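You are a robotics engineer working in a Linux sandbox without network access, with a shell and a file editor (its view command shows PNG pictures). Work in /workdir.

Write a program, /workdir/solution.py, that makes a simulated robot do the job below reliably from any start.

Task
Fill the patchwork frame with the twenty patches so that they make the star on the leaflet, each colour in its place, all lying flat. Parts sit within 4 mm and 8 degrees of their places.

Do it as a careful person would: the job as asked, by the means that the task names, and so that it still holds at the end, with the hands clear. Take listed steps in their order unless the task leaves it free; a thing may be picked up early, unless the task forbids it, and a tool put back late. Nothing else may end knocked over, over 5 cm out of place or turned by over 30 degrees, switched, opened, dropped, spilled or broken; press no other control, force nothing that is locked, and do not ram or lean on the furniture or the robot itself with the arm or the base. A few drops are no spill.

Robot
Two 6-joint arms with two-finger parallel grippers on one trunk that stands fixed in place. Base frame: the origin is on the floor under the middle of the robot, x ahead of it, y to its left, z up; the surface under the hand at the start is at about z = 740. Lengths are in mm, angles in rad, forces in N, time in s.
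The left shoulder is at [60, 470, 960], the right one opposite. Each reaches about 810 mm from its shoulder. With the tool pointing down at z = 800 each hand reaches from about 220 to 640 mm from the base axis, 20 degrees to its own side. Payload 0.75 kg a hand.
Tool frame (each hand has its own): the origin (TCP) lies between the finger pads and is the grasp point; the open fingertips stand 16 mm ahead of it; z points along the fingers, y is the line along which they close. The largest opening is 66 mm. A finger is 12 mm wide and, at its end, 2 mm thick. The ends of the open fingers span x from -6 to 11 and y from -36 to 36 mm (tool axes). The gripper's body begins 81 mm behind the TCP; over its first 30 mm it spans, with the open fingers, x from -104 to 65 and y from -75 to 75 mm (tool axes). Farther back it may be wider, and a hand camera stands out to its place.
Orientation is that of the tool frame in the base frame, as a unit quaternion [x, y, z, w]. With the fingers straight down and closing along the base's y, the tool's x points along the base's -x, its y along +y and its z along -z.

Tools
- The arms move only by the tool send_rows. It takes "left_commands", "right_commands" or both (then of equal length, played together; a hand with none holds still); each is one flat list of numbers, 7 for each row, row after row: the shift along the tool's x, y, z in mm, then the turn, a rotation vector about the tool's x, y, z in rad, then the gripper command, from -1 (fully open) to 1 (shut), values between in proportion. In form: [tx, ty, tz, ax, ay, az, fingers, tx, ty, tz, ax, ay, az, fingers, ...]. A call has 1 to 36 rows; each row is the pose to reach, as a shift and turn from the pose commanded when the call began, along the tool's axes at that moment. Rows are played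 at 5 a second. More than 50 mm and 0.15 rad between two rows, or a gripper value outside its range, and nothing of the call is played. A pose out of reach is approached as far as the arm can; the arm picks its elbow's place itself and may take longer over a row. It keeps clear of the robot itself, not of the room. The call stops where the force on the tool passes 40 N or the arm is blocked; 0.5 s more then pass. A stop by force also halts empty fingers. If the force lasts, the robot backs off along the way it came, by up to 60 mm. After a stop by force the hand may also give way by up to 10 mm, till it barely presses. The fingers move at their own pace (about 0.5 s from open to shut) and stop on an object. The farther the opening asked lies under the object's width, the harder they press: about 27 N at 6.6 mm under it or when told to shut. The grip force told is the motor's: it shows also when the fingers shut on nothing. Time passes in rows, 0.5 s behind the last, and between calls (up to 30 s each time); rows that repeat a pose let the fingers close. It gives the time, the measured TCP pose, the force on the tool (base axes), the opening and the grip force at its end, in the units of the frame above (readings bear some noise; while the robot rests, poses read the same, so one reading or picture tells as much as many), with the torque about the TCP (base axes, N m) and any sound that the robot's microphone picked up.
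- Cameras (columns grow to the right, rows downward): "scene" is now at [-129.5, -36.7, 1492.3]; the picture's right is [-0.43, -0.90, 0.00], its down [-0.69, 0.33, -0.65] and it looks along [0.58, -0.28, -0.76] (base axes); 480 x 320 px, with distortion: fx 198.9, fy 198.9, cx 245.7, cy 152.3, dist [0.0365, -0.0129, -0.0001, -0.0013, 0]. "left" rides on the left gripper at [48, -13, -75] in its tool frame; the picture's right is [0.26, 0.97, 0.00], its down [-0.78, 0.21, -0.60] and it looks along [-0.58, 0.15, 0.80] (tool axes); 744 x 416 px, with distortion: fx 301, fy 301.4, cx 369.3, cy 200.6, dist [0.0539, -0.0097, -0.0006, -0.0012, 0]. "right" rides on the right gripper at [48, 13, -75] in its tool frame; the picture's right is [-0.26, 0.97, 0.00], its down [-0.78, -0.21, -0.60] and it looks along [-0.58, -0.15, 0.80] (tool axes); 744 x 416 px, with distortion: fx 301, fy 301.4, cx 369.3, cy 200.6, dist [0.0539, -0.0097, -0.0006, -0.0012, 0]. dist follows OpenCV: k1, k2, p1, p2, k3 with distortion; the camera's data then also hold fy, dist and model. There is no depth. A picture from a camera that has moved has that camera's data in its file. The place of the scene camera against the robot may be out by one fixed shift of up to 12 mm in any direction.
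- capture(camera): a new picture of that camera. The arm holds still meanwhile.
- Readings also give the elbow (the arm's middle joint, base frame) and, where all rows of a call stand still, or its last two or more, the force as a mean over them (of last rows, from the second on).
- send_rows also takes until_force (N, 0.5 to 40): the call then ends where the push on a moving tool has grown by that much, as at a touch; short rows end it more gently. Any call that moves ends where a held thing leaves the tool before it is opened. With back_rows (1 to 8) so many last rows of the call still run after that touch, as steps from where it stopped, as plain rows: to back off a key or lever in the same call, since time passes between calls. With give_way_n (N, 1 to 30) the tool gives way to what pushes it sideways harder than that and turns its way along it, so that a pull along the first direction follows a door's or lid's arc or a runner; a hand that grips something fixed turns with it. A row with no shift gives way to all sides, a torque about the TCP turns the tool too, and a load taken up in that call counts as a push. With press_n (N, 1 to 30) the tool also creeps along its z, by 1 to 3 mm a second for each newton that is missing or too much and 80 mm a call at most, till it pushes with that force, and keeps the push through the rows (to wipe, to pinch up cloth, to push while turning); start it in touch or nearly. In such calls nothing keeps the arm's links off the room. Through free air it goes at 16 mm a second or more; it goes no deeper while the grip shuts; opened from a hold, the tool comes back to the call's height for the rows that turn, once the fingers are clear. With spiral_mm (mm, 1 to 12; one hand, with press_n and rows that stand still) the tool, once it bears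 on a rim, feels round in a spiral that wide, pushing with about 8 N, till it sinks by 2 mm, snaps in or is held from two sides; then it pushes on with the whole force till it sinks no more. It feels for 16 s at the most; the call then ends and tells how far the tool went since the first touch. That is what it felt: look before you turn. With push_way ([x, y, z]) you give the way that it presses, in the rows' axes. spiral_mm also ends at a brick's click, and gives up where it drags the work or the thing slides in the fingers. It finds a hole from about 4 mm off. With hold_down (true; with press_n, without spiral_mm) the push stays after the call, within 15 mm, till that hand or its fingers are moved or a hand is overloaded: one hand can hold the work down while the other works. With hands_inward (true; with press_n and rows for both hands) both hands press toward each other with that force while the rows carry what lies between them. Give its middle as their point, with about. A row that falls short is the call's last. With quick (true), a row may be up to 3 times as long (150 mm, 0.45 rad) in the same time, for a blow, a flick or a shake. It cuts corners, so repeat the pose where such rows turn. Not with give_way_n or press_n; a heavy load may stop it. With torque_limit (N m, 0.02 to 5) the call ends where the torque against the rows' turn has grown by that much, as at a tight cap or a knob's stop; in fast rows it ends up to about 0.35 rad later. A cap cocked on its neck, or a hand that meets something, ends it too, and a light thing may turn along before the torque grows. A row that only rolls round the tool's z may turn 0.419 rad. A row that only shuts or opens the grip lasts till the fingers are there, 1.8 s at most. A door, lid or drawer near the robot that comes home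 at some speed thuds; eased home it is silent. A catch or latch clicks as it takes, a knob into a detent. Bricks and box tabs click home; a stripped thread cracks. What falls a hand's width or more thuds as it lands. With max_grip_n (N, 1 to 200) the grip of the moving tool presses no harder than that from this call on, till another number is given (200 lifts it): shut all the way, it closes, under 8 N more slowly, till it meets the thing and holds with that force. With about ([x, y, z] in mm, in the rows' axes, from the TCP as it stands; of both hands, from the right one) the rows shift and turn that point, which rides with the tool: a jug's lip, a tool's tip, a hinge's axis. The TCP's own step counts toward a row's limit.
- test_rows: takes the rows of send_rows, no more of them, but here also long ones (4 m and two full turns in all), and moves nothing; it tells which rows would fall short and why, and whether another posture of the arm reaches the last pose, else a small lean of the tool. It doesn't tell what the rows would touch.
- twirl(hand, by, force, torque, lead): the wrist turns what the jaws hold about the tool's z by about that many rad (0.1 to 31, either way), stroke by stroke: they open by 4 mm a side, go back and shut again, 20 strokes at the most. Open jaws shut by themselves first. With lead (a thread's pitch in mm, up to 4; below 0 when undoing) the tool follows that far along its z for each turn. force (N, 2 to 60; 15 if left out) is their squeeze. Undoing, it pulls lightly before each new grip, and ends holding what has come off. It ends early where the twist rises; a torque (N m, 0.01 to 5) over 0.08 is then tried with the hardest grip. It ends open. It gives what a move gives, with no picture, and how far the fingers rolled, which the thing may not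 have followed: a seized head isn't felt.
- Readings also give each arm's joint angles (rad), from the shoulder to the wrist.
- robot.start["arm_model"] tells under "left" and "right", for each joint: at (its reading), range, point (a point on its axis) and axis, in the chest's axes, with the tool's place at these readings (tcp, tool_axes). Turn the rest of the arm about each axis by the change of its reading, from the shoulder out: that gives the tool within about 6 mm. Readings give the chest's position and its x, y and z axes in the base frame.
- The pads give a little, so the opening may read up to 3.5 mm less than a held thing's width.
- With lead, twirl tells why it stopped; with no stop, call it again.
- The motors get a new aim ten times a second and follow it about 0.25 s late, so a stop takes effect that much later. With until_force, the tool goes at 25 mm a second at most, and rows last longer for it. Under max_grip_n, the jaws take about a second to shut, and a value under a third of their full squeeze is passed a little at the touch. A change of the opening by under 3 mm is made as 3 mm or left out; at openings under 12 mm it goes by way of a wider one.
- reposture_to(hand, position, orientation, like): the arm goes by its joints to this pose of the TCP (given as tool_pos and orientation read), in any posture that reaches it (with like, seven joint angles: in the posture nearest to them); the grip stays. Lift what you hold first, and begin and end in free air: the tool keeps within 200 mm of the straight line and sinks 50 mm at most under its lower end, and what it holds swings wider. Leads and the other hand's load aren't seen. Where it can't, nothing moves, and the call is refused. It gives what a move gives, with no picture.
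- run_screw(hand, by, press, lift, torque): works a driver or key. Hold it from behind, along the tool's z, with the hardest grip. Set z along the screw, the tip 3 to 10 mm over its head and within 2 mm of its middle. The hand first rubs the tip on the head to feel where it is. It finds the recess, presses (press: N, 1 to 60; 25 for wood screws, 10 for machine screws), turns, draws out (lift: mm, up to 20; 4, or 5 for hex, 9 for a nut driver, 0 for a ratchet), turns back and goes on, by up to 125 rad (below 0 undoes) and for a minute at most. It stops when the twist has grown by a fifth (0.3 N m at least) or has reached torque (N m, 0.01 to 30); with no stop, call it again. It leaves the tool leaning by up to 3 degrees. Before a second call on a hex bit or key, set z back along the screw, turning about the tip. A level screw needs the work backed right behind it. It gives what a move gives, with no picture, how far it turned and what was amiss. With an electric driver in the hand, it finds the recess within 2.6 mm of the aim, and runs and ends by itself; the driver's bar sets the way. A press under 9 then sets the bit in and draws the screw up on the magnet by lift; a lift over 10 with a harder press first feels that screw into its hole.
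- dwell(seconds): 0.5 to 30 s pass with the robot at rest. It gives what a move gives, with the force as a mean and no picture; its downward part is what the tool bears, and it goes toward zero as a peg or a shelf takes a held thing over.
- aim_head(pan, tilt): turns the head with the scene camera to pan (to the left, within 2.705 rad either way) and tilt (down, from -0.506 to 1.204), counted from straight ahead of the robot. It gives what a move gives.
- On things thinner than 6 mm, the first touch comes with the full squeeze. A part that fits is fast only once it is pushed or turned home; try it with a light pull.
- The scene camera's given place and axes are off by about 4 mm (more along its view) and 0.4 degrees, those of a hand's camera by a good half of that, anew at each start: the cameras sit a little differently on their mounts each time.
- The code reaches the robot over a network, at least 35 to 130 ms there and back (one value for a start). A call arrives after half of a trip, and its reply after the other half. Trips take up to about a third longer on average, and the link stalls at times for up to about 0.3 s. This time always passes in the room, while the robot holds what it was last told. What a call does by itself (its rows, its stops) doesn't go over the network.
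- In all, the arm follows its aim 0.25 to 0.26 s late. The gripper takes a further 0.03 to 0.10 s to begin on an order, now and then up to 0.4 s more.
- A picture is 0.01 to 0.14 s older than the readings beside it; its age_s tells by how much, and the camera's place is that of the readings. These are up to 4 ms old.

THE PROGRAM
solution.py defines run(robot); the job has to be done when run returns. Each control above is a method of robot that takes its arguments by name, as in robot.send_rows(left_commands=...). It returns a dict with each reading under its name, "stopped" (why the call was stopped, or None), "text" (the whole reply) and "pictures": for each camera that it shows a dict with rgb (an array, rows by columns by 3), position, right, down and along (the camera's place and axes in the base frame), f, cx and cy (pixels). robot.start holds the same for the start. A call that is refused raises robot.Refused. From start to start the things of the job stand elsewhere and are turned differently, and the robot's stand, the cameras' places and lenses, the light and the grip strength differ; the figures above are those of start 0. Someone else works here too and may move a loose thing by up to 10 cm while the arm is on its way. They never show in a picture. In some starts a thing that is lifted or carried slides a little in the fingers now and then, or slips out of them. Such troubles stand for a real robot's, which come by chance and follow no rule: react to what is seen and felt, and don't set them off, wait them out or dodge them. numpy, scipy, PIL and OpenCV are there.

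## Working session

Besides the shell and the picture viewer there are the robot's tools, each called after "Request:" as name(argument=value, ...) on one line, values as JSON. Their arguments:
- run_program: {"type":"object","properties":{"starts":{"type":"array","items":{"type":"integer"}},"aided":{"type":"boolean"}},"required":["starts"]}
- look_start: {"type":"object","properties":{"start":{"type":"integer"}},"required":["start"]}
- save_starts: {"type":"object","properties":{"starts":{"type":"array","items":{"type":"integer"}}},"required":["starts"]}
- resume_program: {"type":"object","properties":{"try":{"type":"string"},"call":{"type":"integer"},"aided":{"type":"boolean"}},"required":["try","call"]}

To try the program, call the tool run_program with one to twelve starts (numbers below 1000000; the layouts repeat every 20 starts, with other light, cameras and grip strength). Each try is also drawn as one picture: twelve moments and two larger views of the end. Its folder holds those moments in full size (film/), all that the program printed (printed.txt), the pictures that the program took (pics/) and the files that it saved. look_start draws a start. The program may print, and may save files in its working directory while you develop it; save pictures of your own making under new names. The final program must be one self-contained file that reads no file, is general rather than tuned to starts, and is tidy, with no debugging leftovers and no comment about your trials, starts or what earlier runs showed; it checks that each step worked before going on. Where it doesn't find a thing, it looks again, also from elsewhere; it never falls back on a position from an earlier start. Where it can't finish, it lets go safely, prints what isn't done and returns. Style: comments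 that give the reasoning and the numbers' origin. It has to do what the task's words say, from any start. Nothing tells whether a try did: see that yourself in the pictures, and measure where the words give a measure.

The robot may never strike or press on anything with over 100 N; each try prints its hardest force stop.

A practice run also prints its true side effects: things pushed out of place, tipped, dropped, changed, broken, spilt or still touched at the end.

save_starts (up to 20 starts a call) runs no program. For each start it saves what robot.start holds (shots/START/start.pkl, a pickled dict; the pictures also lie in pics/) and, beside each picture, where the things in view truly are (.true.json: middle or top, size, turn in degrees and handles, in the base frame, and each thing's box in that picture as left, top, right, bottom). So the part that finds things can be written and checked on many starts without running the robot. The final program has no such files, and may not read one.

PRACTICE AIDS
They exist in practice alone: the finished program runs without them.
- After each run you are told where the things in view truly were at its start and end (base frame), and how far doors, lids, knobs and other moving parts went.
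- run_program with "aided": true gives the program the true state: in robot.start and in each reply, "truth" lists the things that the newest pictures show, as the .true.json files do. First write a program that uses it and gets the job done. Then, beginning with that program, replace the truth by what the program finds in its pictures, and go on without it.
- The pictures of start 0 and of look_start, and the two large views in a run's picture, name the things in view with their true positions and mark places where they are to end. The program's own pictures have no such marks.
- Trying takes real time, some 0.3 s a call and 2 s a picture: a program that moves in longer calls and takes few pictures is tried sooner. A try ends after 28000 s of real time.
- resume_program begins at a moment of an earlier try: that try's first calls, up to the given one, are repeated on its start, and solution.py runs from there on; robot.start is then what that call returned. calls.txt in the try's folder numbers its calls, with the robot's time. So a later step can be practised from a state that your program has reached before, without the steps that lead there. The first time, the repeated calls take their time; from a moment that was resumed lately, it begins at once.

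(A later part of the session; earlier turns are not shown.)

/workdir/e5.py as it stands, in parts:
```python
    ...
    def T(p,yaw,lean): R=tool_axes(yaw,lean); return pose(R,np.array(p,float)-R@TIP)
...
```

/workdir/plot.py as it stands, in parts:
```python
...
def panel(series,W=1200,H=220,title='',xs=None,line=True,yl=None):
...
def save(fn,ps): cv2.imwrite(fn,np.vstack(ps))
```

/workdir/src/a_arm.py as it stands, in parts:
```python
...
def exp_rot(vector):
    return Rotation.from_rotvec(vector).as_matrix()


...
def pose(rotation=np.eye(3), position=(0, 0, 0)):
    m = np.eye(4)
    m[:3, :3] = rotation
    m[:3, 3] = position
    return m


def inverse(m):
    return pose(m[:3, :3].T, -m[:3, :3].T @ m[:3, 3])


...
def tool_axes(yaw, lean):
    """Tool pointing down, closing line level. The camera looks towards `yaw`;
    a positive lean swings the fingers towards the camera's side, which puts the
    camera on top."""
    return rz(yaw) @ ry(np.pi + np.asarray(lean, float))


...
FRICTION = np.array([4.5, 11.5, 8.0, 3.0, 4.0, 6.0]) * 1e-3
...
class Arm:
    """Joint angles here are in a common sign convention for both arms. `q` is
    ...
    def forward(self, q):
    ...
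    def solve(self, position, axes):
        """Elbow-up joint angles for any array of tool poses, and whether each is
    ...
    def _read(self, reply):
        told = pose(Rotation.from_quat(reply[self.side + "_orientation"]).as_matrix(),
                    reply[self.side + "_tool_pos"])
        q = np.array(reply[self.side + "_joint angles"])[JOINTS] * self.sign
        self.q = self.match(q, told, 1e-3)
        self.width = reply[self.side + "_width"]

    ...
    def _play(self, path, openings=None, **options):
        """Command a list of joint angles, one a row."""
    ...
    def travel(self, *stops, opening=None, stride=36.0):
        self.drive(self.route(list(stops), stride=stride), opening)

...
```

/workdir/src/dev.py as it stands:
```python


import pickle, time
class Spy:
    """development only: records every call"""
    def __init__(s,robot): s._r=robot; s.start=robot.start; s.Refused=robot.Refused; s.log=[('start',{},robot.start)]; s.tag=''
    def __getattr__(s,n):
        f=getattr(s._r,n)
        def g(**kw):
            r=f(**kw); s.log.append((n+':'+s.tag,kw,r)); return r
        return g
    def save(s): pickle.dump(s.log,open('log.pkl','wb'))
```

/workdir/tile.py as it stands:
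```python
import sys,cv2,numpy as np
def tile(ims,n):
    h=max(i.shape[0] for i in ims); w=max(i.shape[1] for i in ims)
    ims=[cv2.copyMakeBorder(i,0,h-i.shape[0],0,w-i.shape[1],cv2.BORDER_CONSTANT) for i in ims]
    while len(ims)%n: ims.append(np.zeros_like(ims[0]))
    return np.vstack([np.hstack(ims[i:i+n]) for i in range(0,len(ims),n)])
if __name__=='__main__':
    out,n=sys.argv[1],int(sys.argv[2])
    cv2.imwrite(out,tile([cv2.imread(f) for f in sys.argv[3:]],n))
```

View /workdir/v/an5.png

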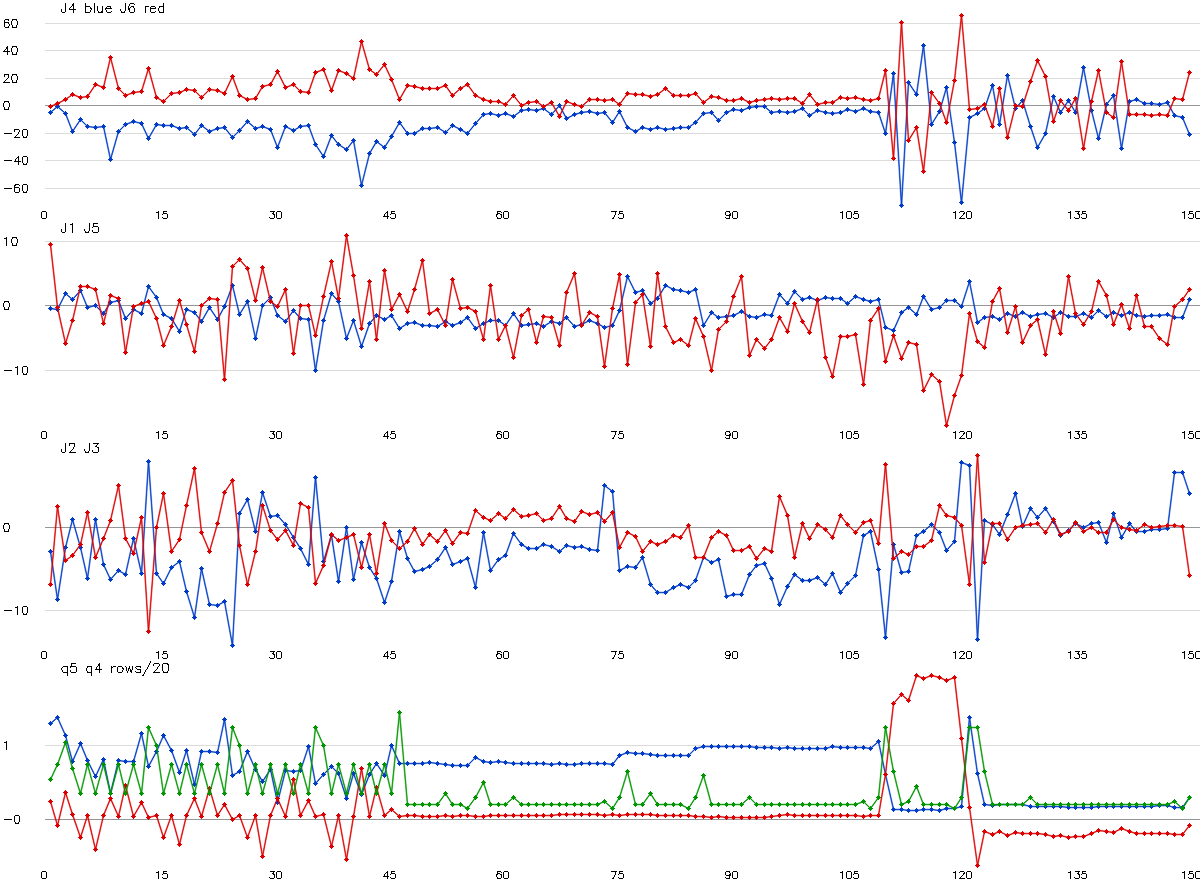

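```bash
cd /workdir && cat > an6.py <<'E'
import pickle,sys,types
exec(open('src/a_arm.py').read())
from plot import *
np.set_printoptions(precision=1,suppress=True,linewidth=200)
log=pickle.load(open(sys.argv[1]+'/log.pkl','rb'))
A=Arm(types.SimpleNamespace(start=log[0][2]),'right')
C=A.forward(A.q); C0=C.copy(); M=[]; idx=[]; Q=[]; q00=A.q.copy()
for tag,kw,r in log[1:]:
    if 'right_commands' not in kw: continue
    rows=np.array(kw['right_commands']).reshape(-1,7)
    Ms=[C@pose(exp_rot(x[3:6]),x[:3]) for x in rows]; M+=Ms; idx.append(len(M)-1)
    C=Ms[-1]; A._read(r); Q.append(A.q.copy())
M=np.array(M); Q=np.array(Q); idx=np.array(idx)
use=Q[:,4]>0.3; use[109:]=False
def sim(x,reset=True):
    D=A.forward(q00+x[:6]/1e3)@inverse(C0); T=D@M
    c=A.solve(T[:,:3,3],T[:,:3,:3])[0]; out=[]; q=q00.copy(); k=0
    b=x[6:12]/1e3; w=x[12:18]/1e3
    for i in range(len(c)):
        q=np.clip(q,c[i]+b-w,c[i]+b+w)
        if i==idx[k]: out.append(q); q=Q[k].copy(); k=min(k+1,len(idx)-1)
    return np.array(out),c
f=lambda x:np.r_[((sim(x)[0]-Q)[use]*1e3).ravel(),x[:6]/10,x[6:12]/3]
s=least_squares(f,np.r_[np.zeros(12),FRICTION*1e3],loss='soft_l1',diff_step=None,x_scale=1)
print(s.x.reshape(3,6)); e=(Q-sim(s.x)[0])*1e3; print(e[use].std(0)); e[~use]=np.nan
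save('v/an5.png',[panel([e[:,3],e[:,5]],title='J4 blue J6 red'),panel([e[:,0],e[:,4]],title='J1 J5'),panel([e[:,1],e[:,2]],title='J2 J3'),panel([Q[:,4],Q[:,3],np.diff(np.r_[0,idx])/20],title='q5 q4 rows/20')])
E
python3 an6.py runs/007_start2
```

```text
[[ -0.4 -15.2  -8.5  -0.7   0.9  -1.2]
 [ -0.   17.8   9.9   0.1  -1.9  -0.3]
 [  4.7  11.7   8.1   2.6   3.5   5. ]]
[1.3 3.  2.3 2.7 4.1 3.2]
```

View /workdir/v/an5.png

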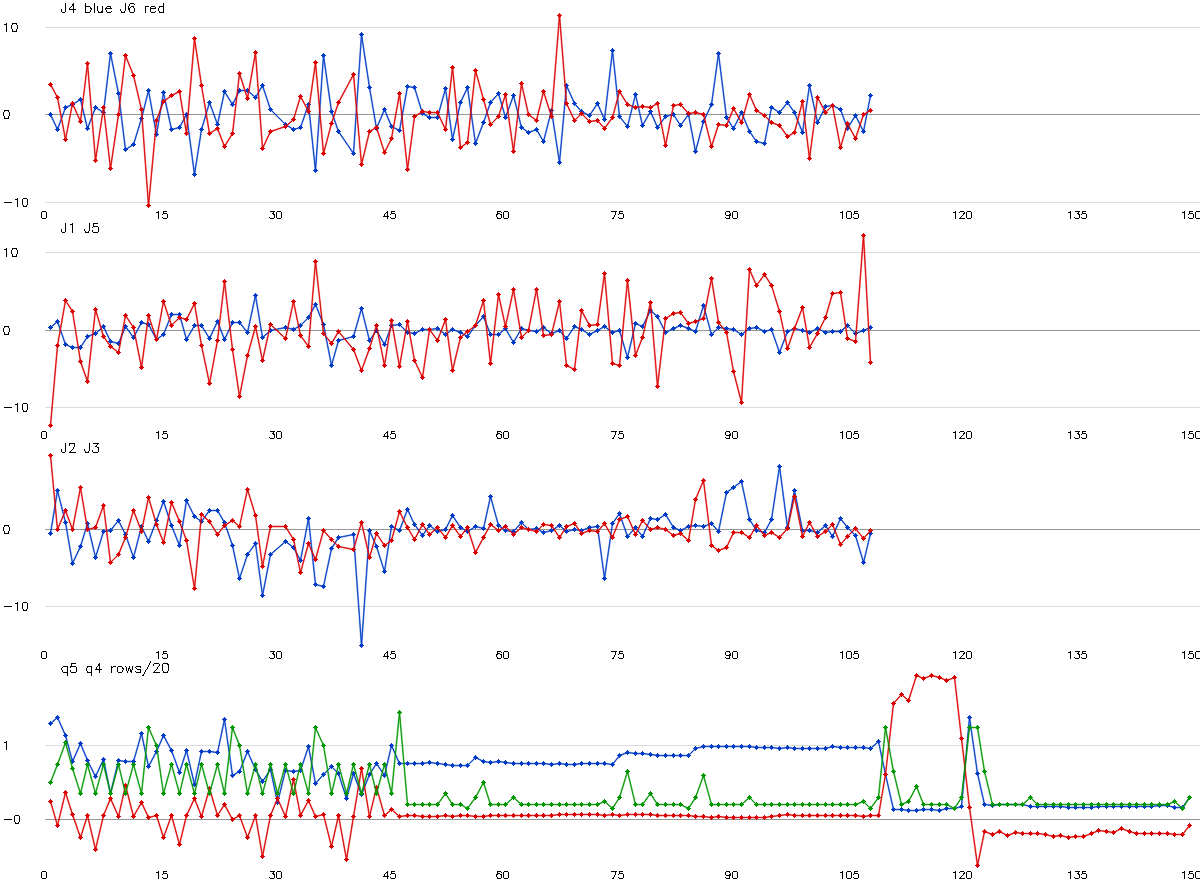

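```bash
cd /workdir && cat > e6.py <<'E'
def run(robot):
    robot=Spy(robot)
    np.set_printoptions(precision=2,suppress=True,linewidth=200)
    out={}
    try: go(robot,out)
    finally: pickle.dump(out,open('out.pkl','wb'))
def go(robot,out):
    L=Arm(robot,'left'); A=Arm(robot,'right')
    A.commanded=A.q+np.array([0,-15,-8.5,0,0,0])/1e3
    L.travel(pose(tool_axes(0,0),[300,330,950]))
    A.travel(pose(tool_axes(0.3,0),[440,-150,830]))
    for name,j,st,n in (('J5',4,1e-3,20),('J4',3,1e-3,20),('J1',0,.7e-3,20),('J2',1,1.5e-3,24),('J3',2,1.5e-3,20),('J6',5,2e-3,12)):
        D=[]
        for s in [1]*n+[-1]*n+[1]*(n//2):
            c=A.commanded.copy(); c[j]+=s*st; A._play([c]); D.append((c,A.q.copy()))
        out[name]=np.array(D)
    for name,v in (('rad',[.77,.64,0]),('tan',[-.64,.77,0]),('z',[0,0,1])):
        D=[]
        for s in [1]*24+[-1]*24:
            T=A.forward(A.commanded); c=A.solve(T[:3,3]+s*.5*np.array(v),T[:3,:3])[0]; A._play([c]); D.append((c,A.q.copy()))
        out[name]=np.array(D)
E
cat src/a_arm.py src/dev.py e6.py > solution.py
```

```text
(no output)
```

Request:
run_program(starts=[2], aided=true)

```text
start 2: the program crashed; ended at 3 s after 2 calls; force stops 0; side effects: none; picture: runs/008_start2/film.png
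truly, at the start (base frame, mm): patchwork frame middle [407.0, -151.0, 748.0], turned -90.0 degrees; square patch middle [442.0, -319.0, 755.0], turned -178.0 degrees; large triangle patch middle [508.0, -453.0, 755.0], turned -91.0 degrees; small triangle patch middle [296.0, -397.0, 755.0], turned -83.0 degrees; small triangle patch middle [295.0, 208.0, 755.0], turned 179.0 degrees; square patch middle [280.0, -294.0, 755.0], turned -92.0 degrees; square patch middle [444.0, 194.0, 755.0], turned 84.0 degrees; large triangle patch middle [508.0, -337.0, 755.0], turned -96.0 degrees; small triangle patch middle [287.0, 137.0, 755.0], turned 84.0 degrees; small triangle patch middle [370.0, -469.0, 755.0], turned -3.0 degrees; square patch middle [354.0, 51.0, 755.0], turned 168.0 degrees; square patch middle [371.0, 202.0, 755.0], turned -94.0 degrees; large triangle patch middle [510.0, 36.0, 755.0], turned 69.0 degrees; small triangle patch middle [366.0, -321.0, 755.0], turned -174.0 degrees; small triangle patch middle [435.0, -431.0, 755.0], turned 136.0 degrees; square patch middle [294.0, -471.0, 755.0], turned -87.0 degrees
truly, at the end (base frame, mm): patchwork frame middle [407.0, -151.0, 748.0], turned -90.0 degrees; square patch middle [442.0, -319.0, 755.0], turned -178.0 degrees; large triangle patch middle [508.0, -453.0, 755.0], turned -91.0 degrees; small triangle patch middle [296.0, -397.0, 755.0], turned -83.0 degrees; small triangle patch middle [295.0, 208.0, 755.0], turned 179.0 degrees; square patch middle [280.0, -294.0, 755.0], turned -92.0 degrees; square patch middle [444.0, 194.0, 755.0], turned 84.0 degrees; large triangle patch middle [508.0, -337.0, 755.0], turned -96.0 degrees; small triangle patch middle [287.0, 137.0, 755.0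], turned 84.0 degrees; small triangle patch middle [370.0, -469.0, 755.0], turned -3.0 degrees; square patch middle [354.0, 51.0, 755.0], turned 168.0 degrees; square patch middle [371.0, 202.0, 755.0], turned -94.0 degrees; large triangle patch middle [510.0, 36.0, 755.0], turned 69.0 degrees; small triangle patch middle [366.0, -321.0, 755.0], turned -174.0 degrees; small triangle patch middle [435.0, -431.0, 755.0], turned 136.0 degrees; square patch middle [294.0, -471.0, 755.0], turned -87.0 degrees
Traceback (most recent call last):
  File "solution.py", line 359, in run
    try: go(robot,out)
         ~~^^^^^^^^^^^
  File "solution.py", line 365, in go
    A.travel(pose(tool_axes(0.3,0),[440,-150,830]))
    ~~~~~~~~^^^^^^^^^^^^^^^^^^^^^^^^^^^^^^^^^^^^^^^
  File "solution.py", line 309, in travel
    self.drive(self.route(list(stops), stride=stride), opening)
    ~~~~~~~~~~^^^^^^^^^^^^^^^^^^^^^^^^^^^^^^^^^^^^^^^^^^^^^^^^^
  File "solution.py", line 258, in drive
    self._play(rows, None if opening is None else [opening] * len(rows))
    ~~~~~~~~~~^^^^^^^^^^^^^^^^^^^^^^^^^^^^^^^^^^^^^^^^^^^^^^^^^^^^^^^^^^
  File "solution.py", line 221, in _play
    reply = self.robot.send_rows(**{self.side + "_commands": [float(v) for v in rows]}, **options)
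  File "solution.py", line 352, in g
    r=f(**kw); s.log.append((n+':'+s.tag,kw,r)); return r
Refused: row 1 steps farther than a row can; nothing moved
```

```bash
cd /workdir && sed -i 's/A.travel(pose(tool_axes(0.3,0),\[440,-150,830\]))/A.travel(pose(tool_axes(0.3,0),[440,-150,830]),stride=25)/' e6.py && cat src/a_arm.py src/dev.py e6.py > solution.py
```

```text
(no output)
```

Request:
run_program(starts=[2], aided=true)

```text
start 2: the program ran to its end; ended at 352 s after 436 calls; force stops 0; side effects: none; picture: runs/009_start2/film.png
truly, at the start (base frame, mm): patchwork frame middle [407.0, -151.0, 748.0], turned -90.0 degrees; square patch middle [442.0, -319.0, 755.0], turned -178.0 degrees; large triangle patch middle [508.0, -453.0, 755.0], turned -91.0 degrees; small triangle patch middle [296.0, -397.0, 755.0], turned -83.0 degrees; small triangle patch middle [295.0, 208.0, 755.0], turned 179.0 degrees; square patch middle [280.0, -294.0, 755.0], turned -92.0 degrees; square patch middle [444.0, 194.0, 755.0], turned 84.0 degrees; large triangle patch middle [508.0, -337.0, 755.0], turned -96.0 degrees; small triangle patch middle [287.0, 137.0, 755.0], turned 84.0 degrees; small triangle patch middle [370.0, -469.0, 755.0], turned -3.0 degrees; square patch middle [354.0, 51.0, 755.0], turned 168.0 degrees; square patch middle [371.0, 202.0, 755.0], turned -94.0 degrees; large triangle patch middle [510.0, 36.0, 755.0], turned 69.0 degrees; small triangle patch middle [366.0, -321.0, 755.0], turned -174.0 degrees; small triangle patch middle [435.0, -431.0, 755.0], turned 136.0 degrees; square patch middle [294.0, -471.0, 755.0], turned -87.0 degrees
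truly, at the end (base frame, mm): patchwork frame middle [407.0, -151.0, 748.0], turned -90.0 degrees; square patch middle [442.0, -319.0, 755.0], turned -178.0 degrees; large triangle patch middle [508.0, -453.0, 755.0], turned -91.0 degrees; small triangle patch middle [296.0, -397.0, 755.0], turned -83.0 degrees; small triangle patch middle [295.0, 208.0, 755.0], turned 179.0 degrees; square patch middle [280.0, -294.0, 755.0], turned -92.0 degrees; square patch middle [444.0, 194.0, 755.0], turned 84.0 degrees; large triangle patch middle [508.0, -337.0, 755.0], turned -96.0 degrees; small triangle patch middle [287.0, 137.0, 755.0], turned 84.0 degrees; small triangle patch middle [370.0, -469.0, 755.0], turned -3.0 degrees; square patch middle [354.0, 51.0, 755.0], turned 168.0 degrees; square patch middle [371.0, 202.0, 755.0], turned -94.0 degrees; large triangle patch middle [510.0, 36.0, 755.0], turned 69.0 degrees; small triangle patch middle [366.0, -321.0, 755.0], turned -174.0 degrees; small triangle patch middle [435.0, -431.0, 755.0], turned 136.0 degrees; square patch middle [294.0, -471.0, 755.0], turned -87.0 degrees
```

```bash
cd /workdir && cat > an7.py <<'E'
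import pickle,sys
from plot import *
o=pickle.load(open(sys.argv[1]+'/out.pkl','rb')); P=[]
for n,D in o.items():
    c=(D[:,0]-D[0,0])*1e3; q=(D[:,1]-D[0,1])*1e3
    if n[0]=='J': j=int(n[1])-1; P.append(panel([c[:,j],q[:,j]],W=500,H=260,title=n))
    elif n=='tan': P.append(panel([c[:,0],q[:,0],c[:,3],q[:,3]],W=500,H=260,title=n))
    else: P.append(panel([c[:,1],q[:,1],c[:,2],q[:,2],c[:,4],q[:,4]],W=500,H=260,title=n))
from tile import tile
cv2.imwrite('v/an5.png',tile(P,3))
E
python3 an7.py runs/009_start2
```

```text
(no output)
```

View /workdir/v/an5.png

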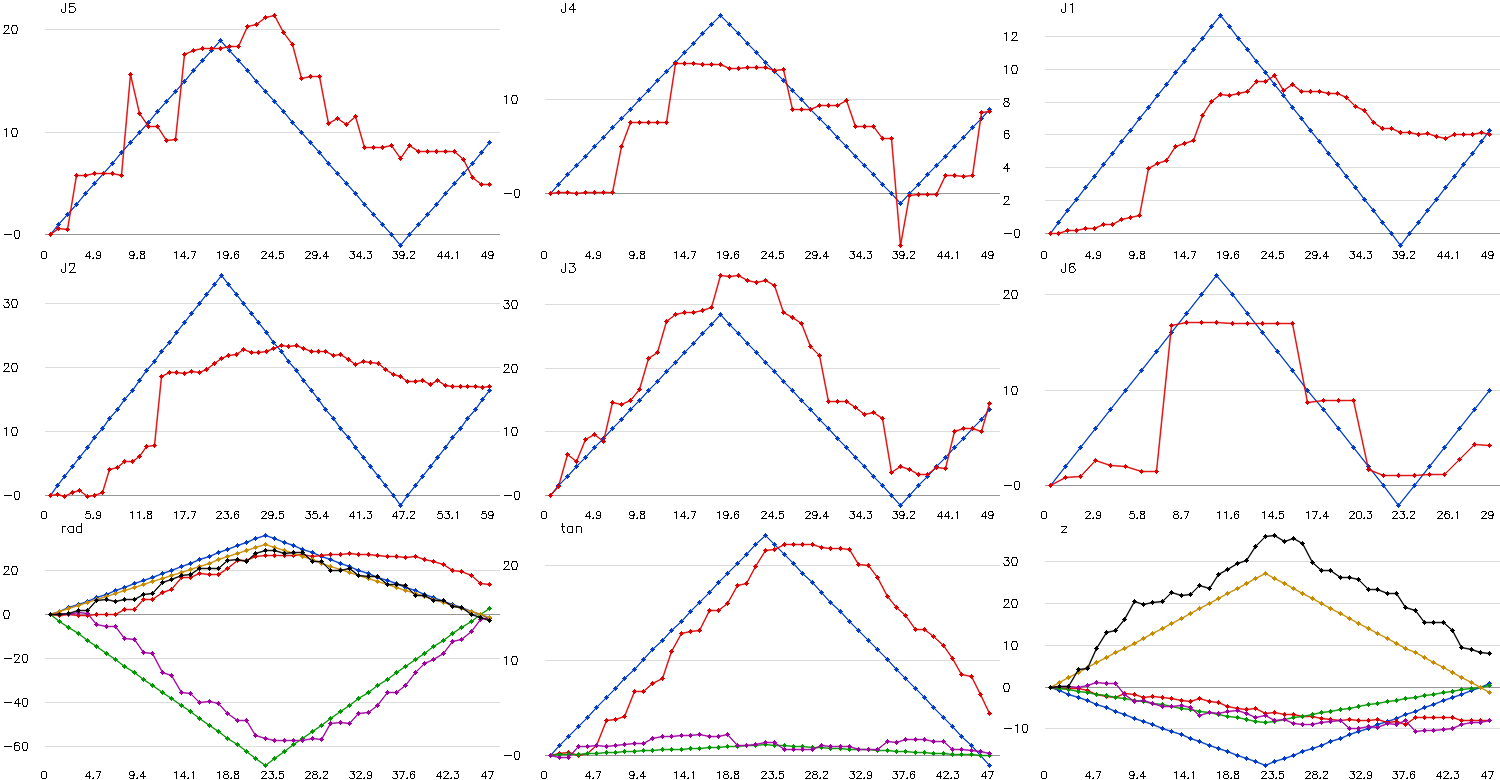

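```bash
cd /workdir && cat > an8.py <<'E'
import pickle,sys,types
exec(open('src/a_arm.py').read())
from plot import *
from tile import tile
o=pickle.load(open(sys.argv[1]+'/out.pkl','rb')); P=[]
A=Arm(types.SimpleNamespace(start=pickle.load(open('shots/2/start.pkl','rb'))),'right')
for n in ('J5','J6','J4','rad','tan','z'):
    D=o[n]; c=(D[:,0]-D[0,0])*1e3; q=(D[:,1]-D[0,1])*1e3
    if n[0]=='J': P.append(panel(list(q.T),W=750,H=260,title=n+' joints: blue red green purple orange black'))
    pc=A.forward(D[:,0])[:,:3,3]; pq=A.forward(D[:,1])[:,:3,3]; B=np.array([[.77,.64,0],[-.64,.77,0],[0,0,1]])
    pc=(pc-pc[0])@B.T; pq=(pq-pq[0])@B.T; k=np.abs(pc).max(0).argmax()
    P.append(panel(list(pq.T)+[pc[:,k]],W=750,H=260,title=n+' rad tan z cmd'))
cv2.imwrite('v/an5.png',tile(P,2))
E
python3 an8.py runs/009_start2
```

```text
(no output)
```

View /workdir/v/an5.png

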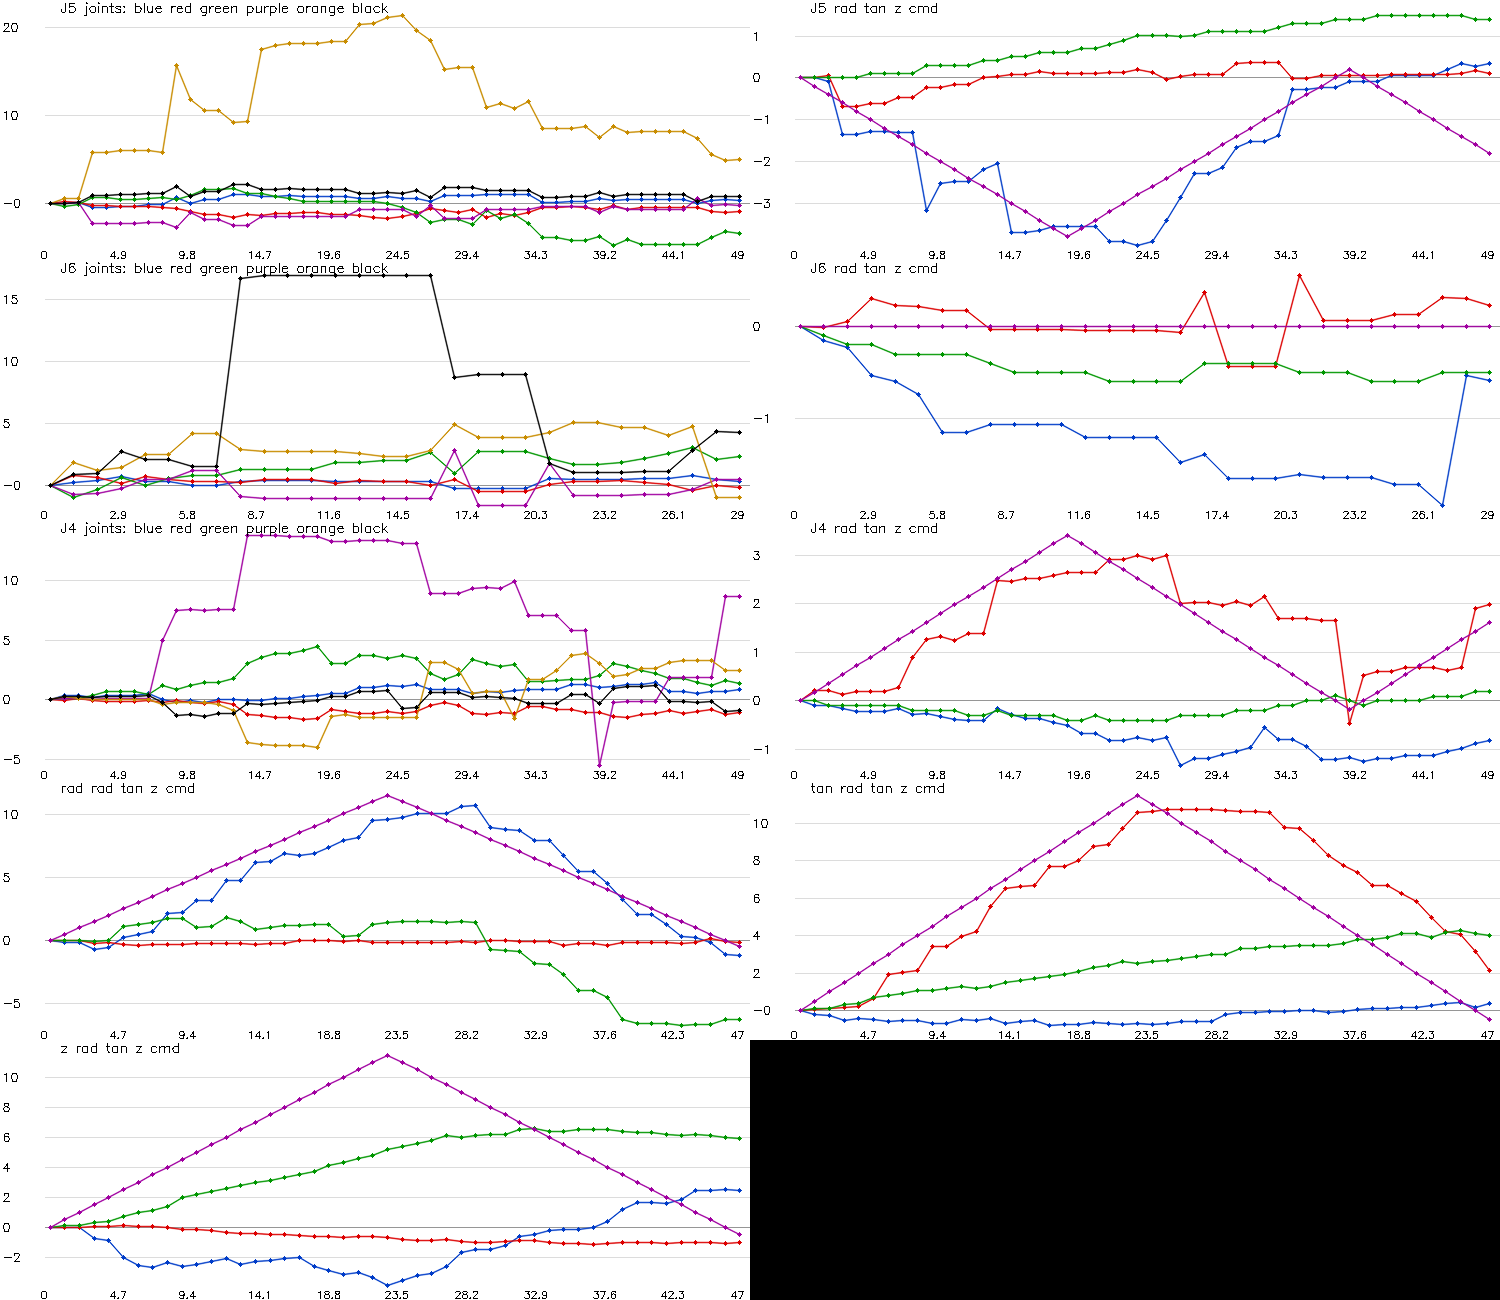

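```bash
cd /workdir
cat > ld.py <<'E'
import pickle,sys,types
exec(open('src/a_arm.py').read())
def captures(run,side='right'):
    log=pickle.load(open(run+'/log.pkl','rb')); out=[]; last=log[0][2]
    for tag,kw,r in log[1:]:
        if 'time' in r and side+'_width' in r: last=r
        if tag.startswith('capture') and side in r['pictures']: out.append(dict(tag=tag.split(':')[1],pic=r['pictures'][side],truth=r.get('truth'),read=last))
    return log[0][2],out
E
python3 -c "
from ld import *
from tile import tile
st,C=captures('runs/007_start2')
print([(i,c['tag']) for i,c in enumerate(C)])
cv2.imwrite('v/a.png',tile([C[i]['pic']['rgb'][...,::-1] for i in (3,8,14,19,24,36)],2))
"
```

```text
[(0, 'frame'), (1, 'frame'), (2, 'frame'), (3, 'sq'), (4, 'sq'), (5, 'sq'), (6, 'sq'), (7, 'sq'), (8, 'sq'), (9, 'sq'), (10, 'sq'), (11, 'sq'), (12, 'sq'), (13, 'lg'), (14, 'lg'), (15, 'lg'), (16, 'lg'), (17, 'lg'), (18, 'lg'), (19, 'lg'), (20, 'lg'), (21, 'lg'), (22, 'lg'), (23, 'sm'), (24, 'sm'), (25, 'sm'), (26, 'sm'), (27, 'sm'), (28, 'sm'), (29, 'sm'), (30, 'sm'), (31, 'sm'), (32, 'sm'), (33, 'pk'), (34, 'pk'), (35, 'pk'), (36, 'pk'), (37, 'pk'), (38, 'pk'), (39, 'pk'), (40, 'pk'), (41, 'pk'), (42, 'pk'), (43, 'presq'), (44, 'atsq'), (45, 'shutsq'), (46, 'upsq'), (47, 'oversq'), (48, 'downsq'), (49, 'touchsq'), (50, 'opensq'), (51, 'gonesq'), (52, 'prelg'), (53, 'atlg'), (54, 'shutlg'), (55, 'uplg'), (56, 'overlg'), (57, 'downlg'), (58, 'touchlg'), (59, 'openlg'), (60, 'gonelg'), (61, 'presm'), (62, 'atsm'), (63, 'shutsm'), (64, 'upsm'), (65, 'oversm'), (66, 'downsm'), (67, 'touchsm'), (68, 'opensm'), (69, 'gonesm')]
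```

View /workdir/v/a.png

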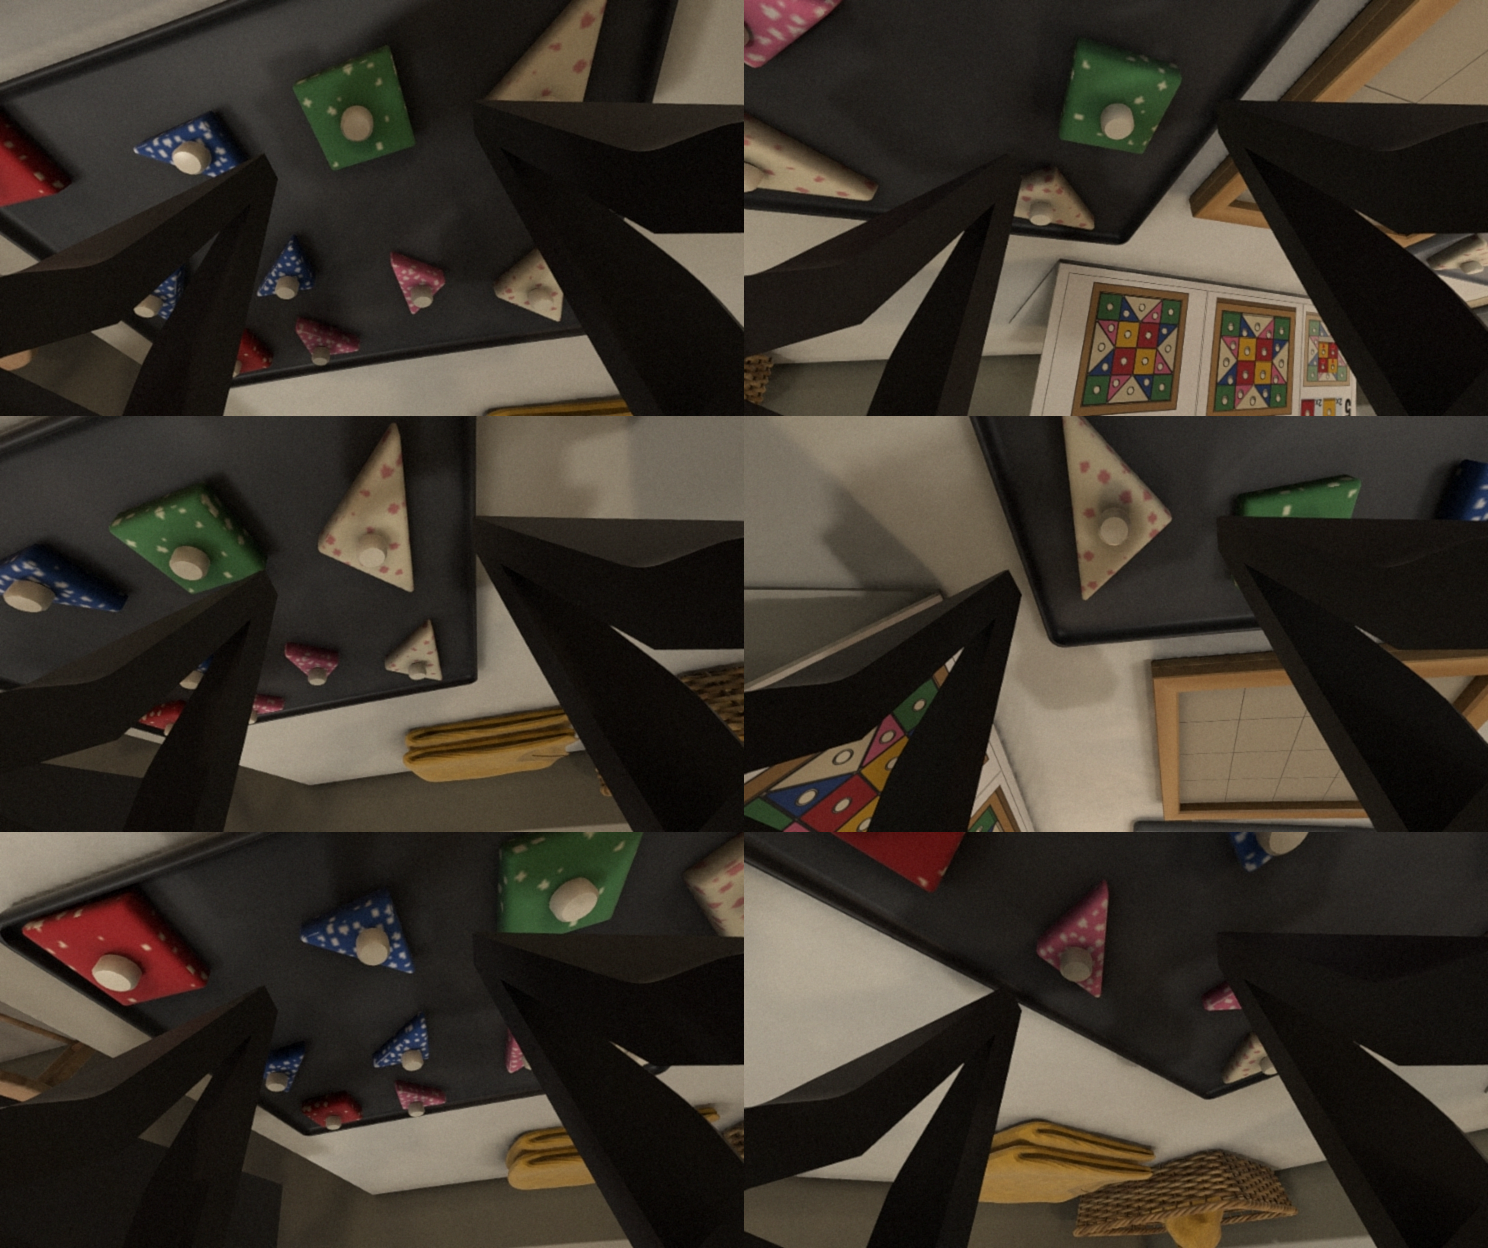

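```bash
cd /workdir && python3 -c "
from ld import *
from tile import tile
st,C=captures('runs/007_start2')
def crop(i,x,y,r=80,k=3):
    im=cv2.copyMakeBorder(C[i]['pic']['rgb'][...,::-1],r,r,r,r,0)[y:y+2*r,x:x+2*r]
    return cv2.resize((255*(im/255.)**.7).astype(np.uint8),None,fx=k,fy=k,interpolation=cv2.INTER_CUBIC)
cv2.imwrite('v/a.png',tile([crop(3,355,110),crop(8,375,100),crop(14,370,95,k=3),crop(24,110,110),crop(24,360,105),crop(36,335,110),crop(3,190,150),crop(14,185,130),crop(24,570,60)],3))
cv2.imwrite('v/b.png',tile([C[i]['pic']['rgb'][...,::-1] for i in (44,47,48,56,57,65,66,69)],2))
"
```

```text
(no output)
```

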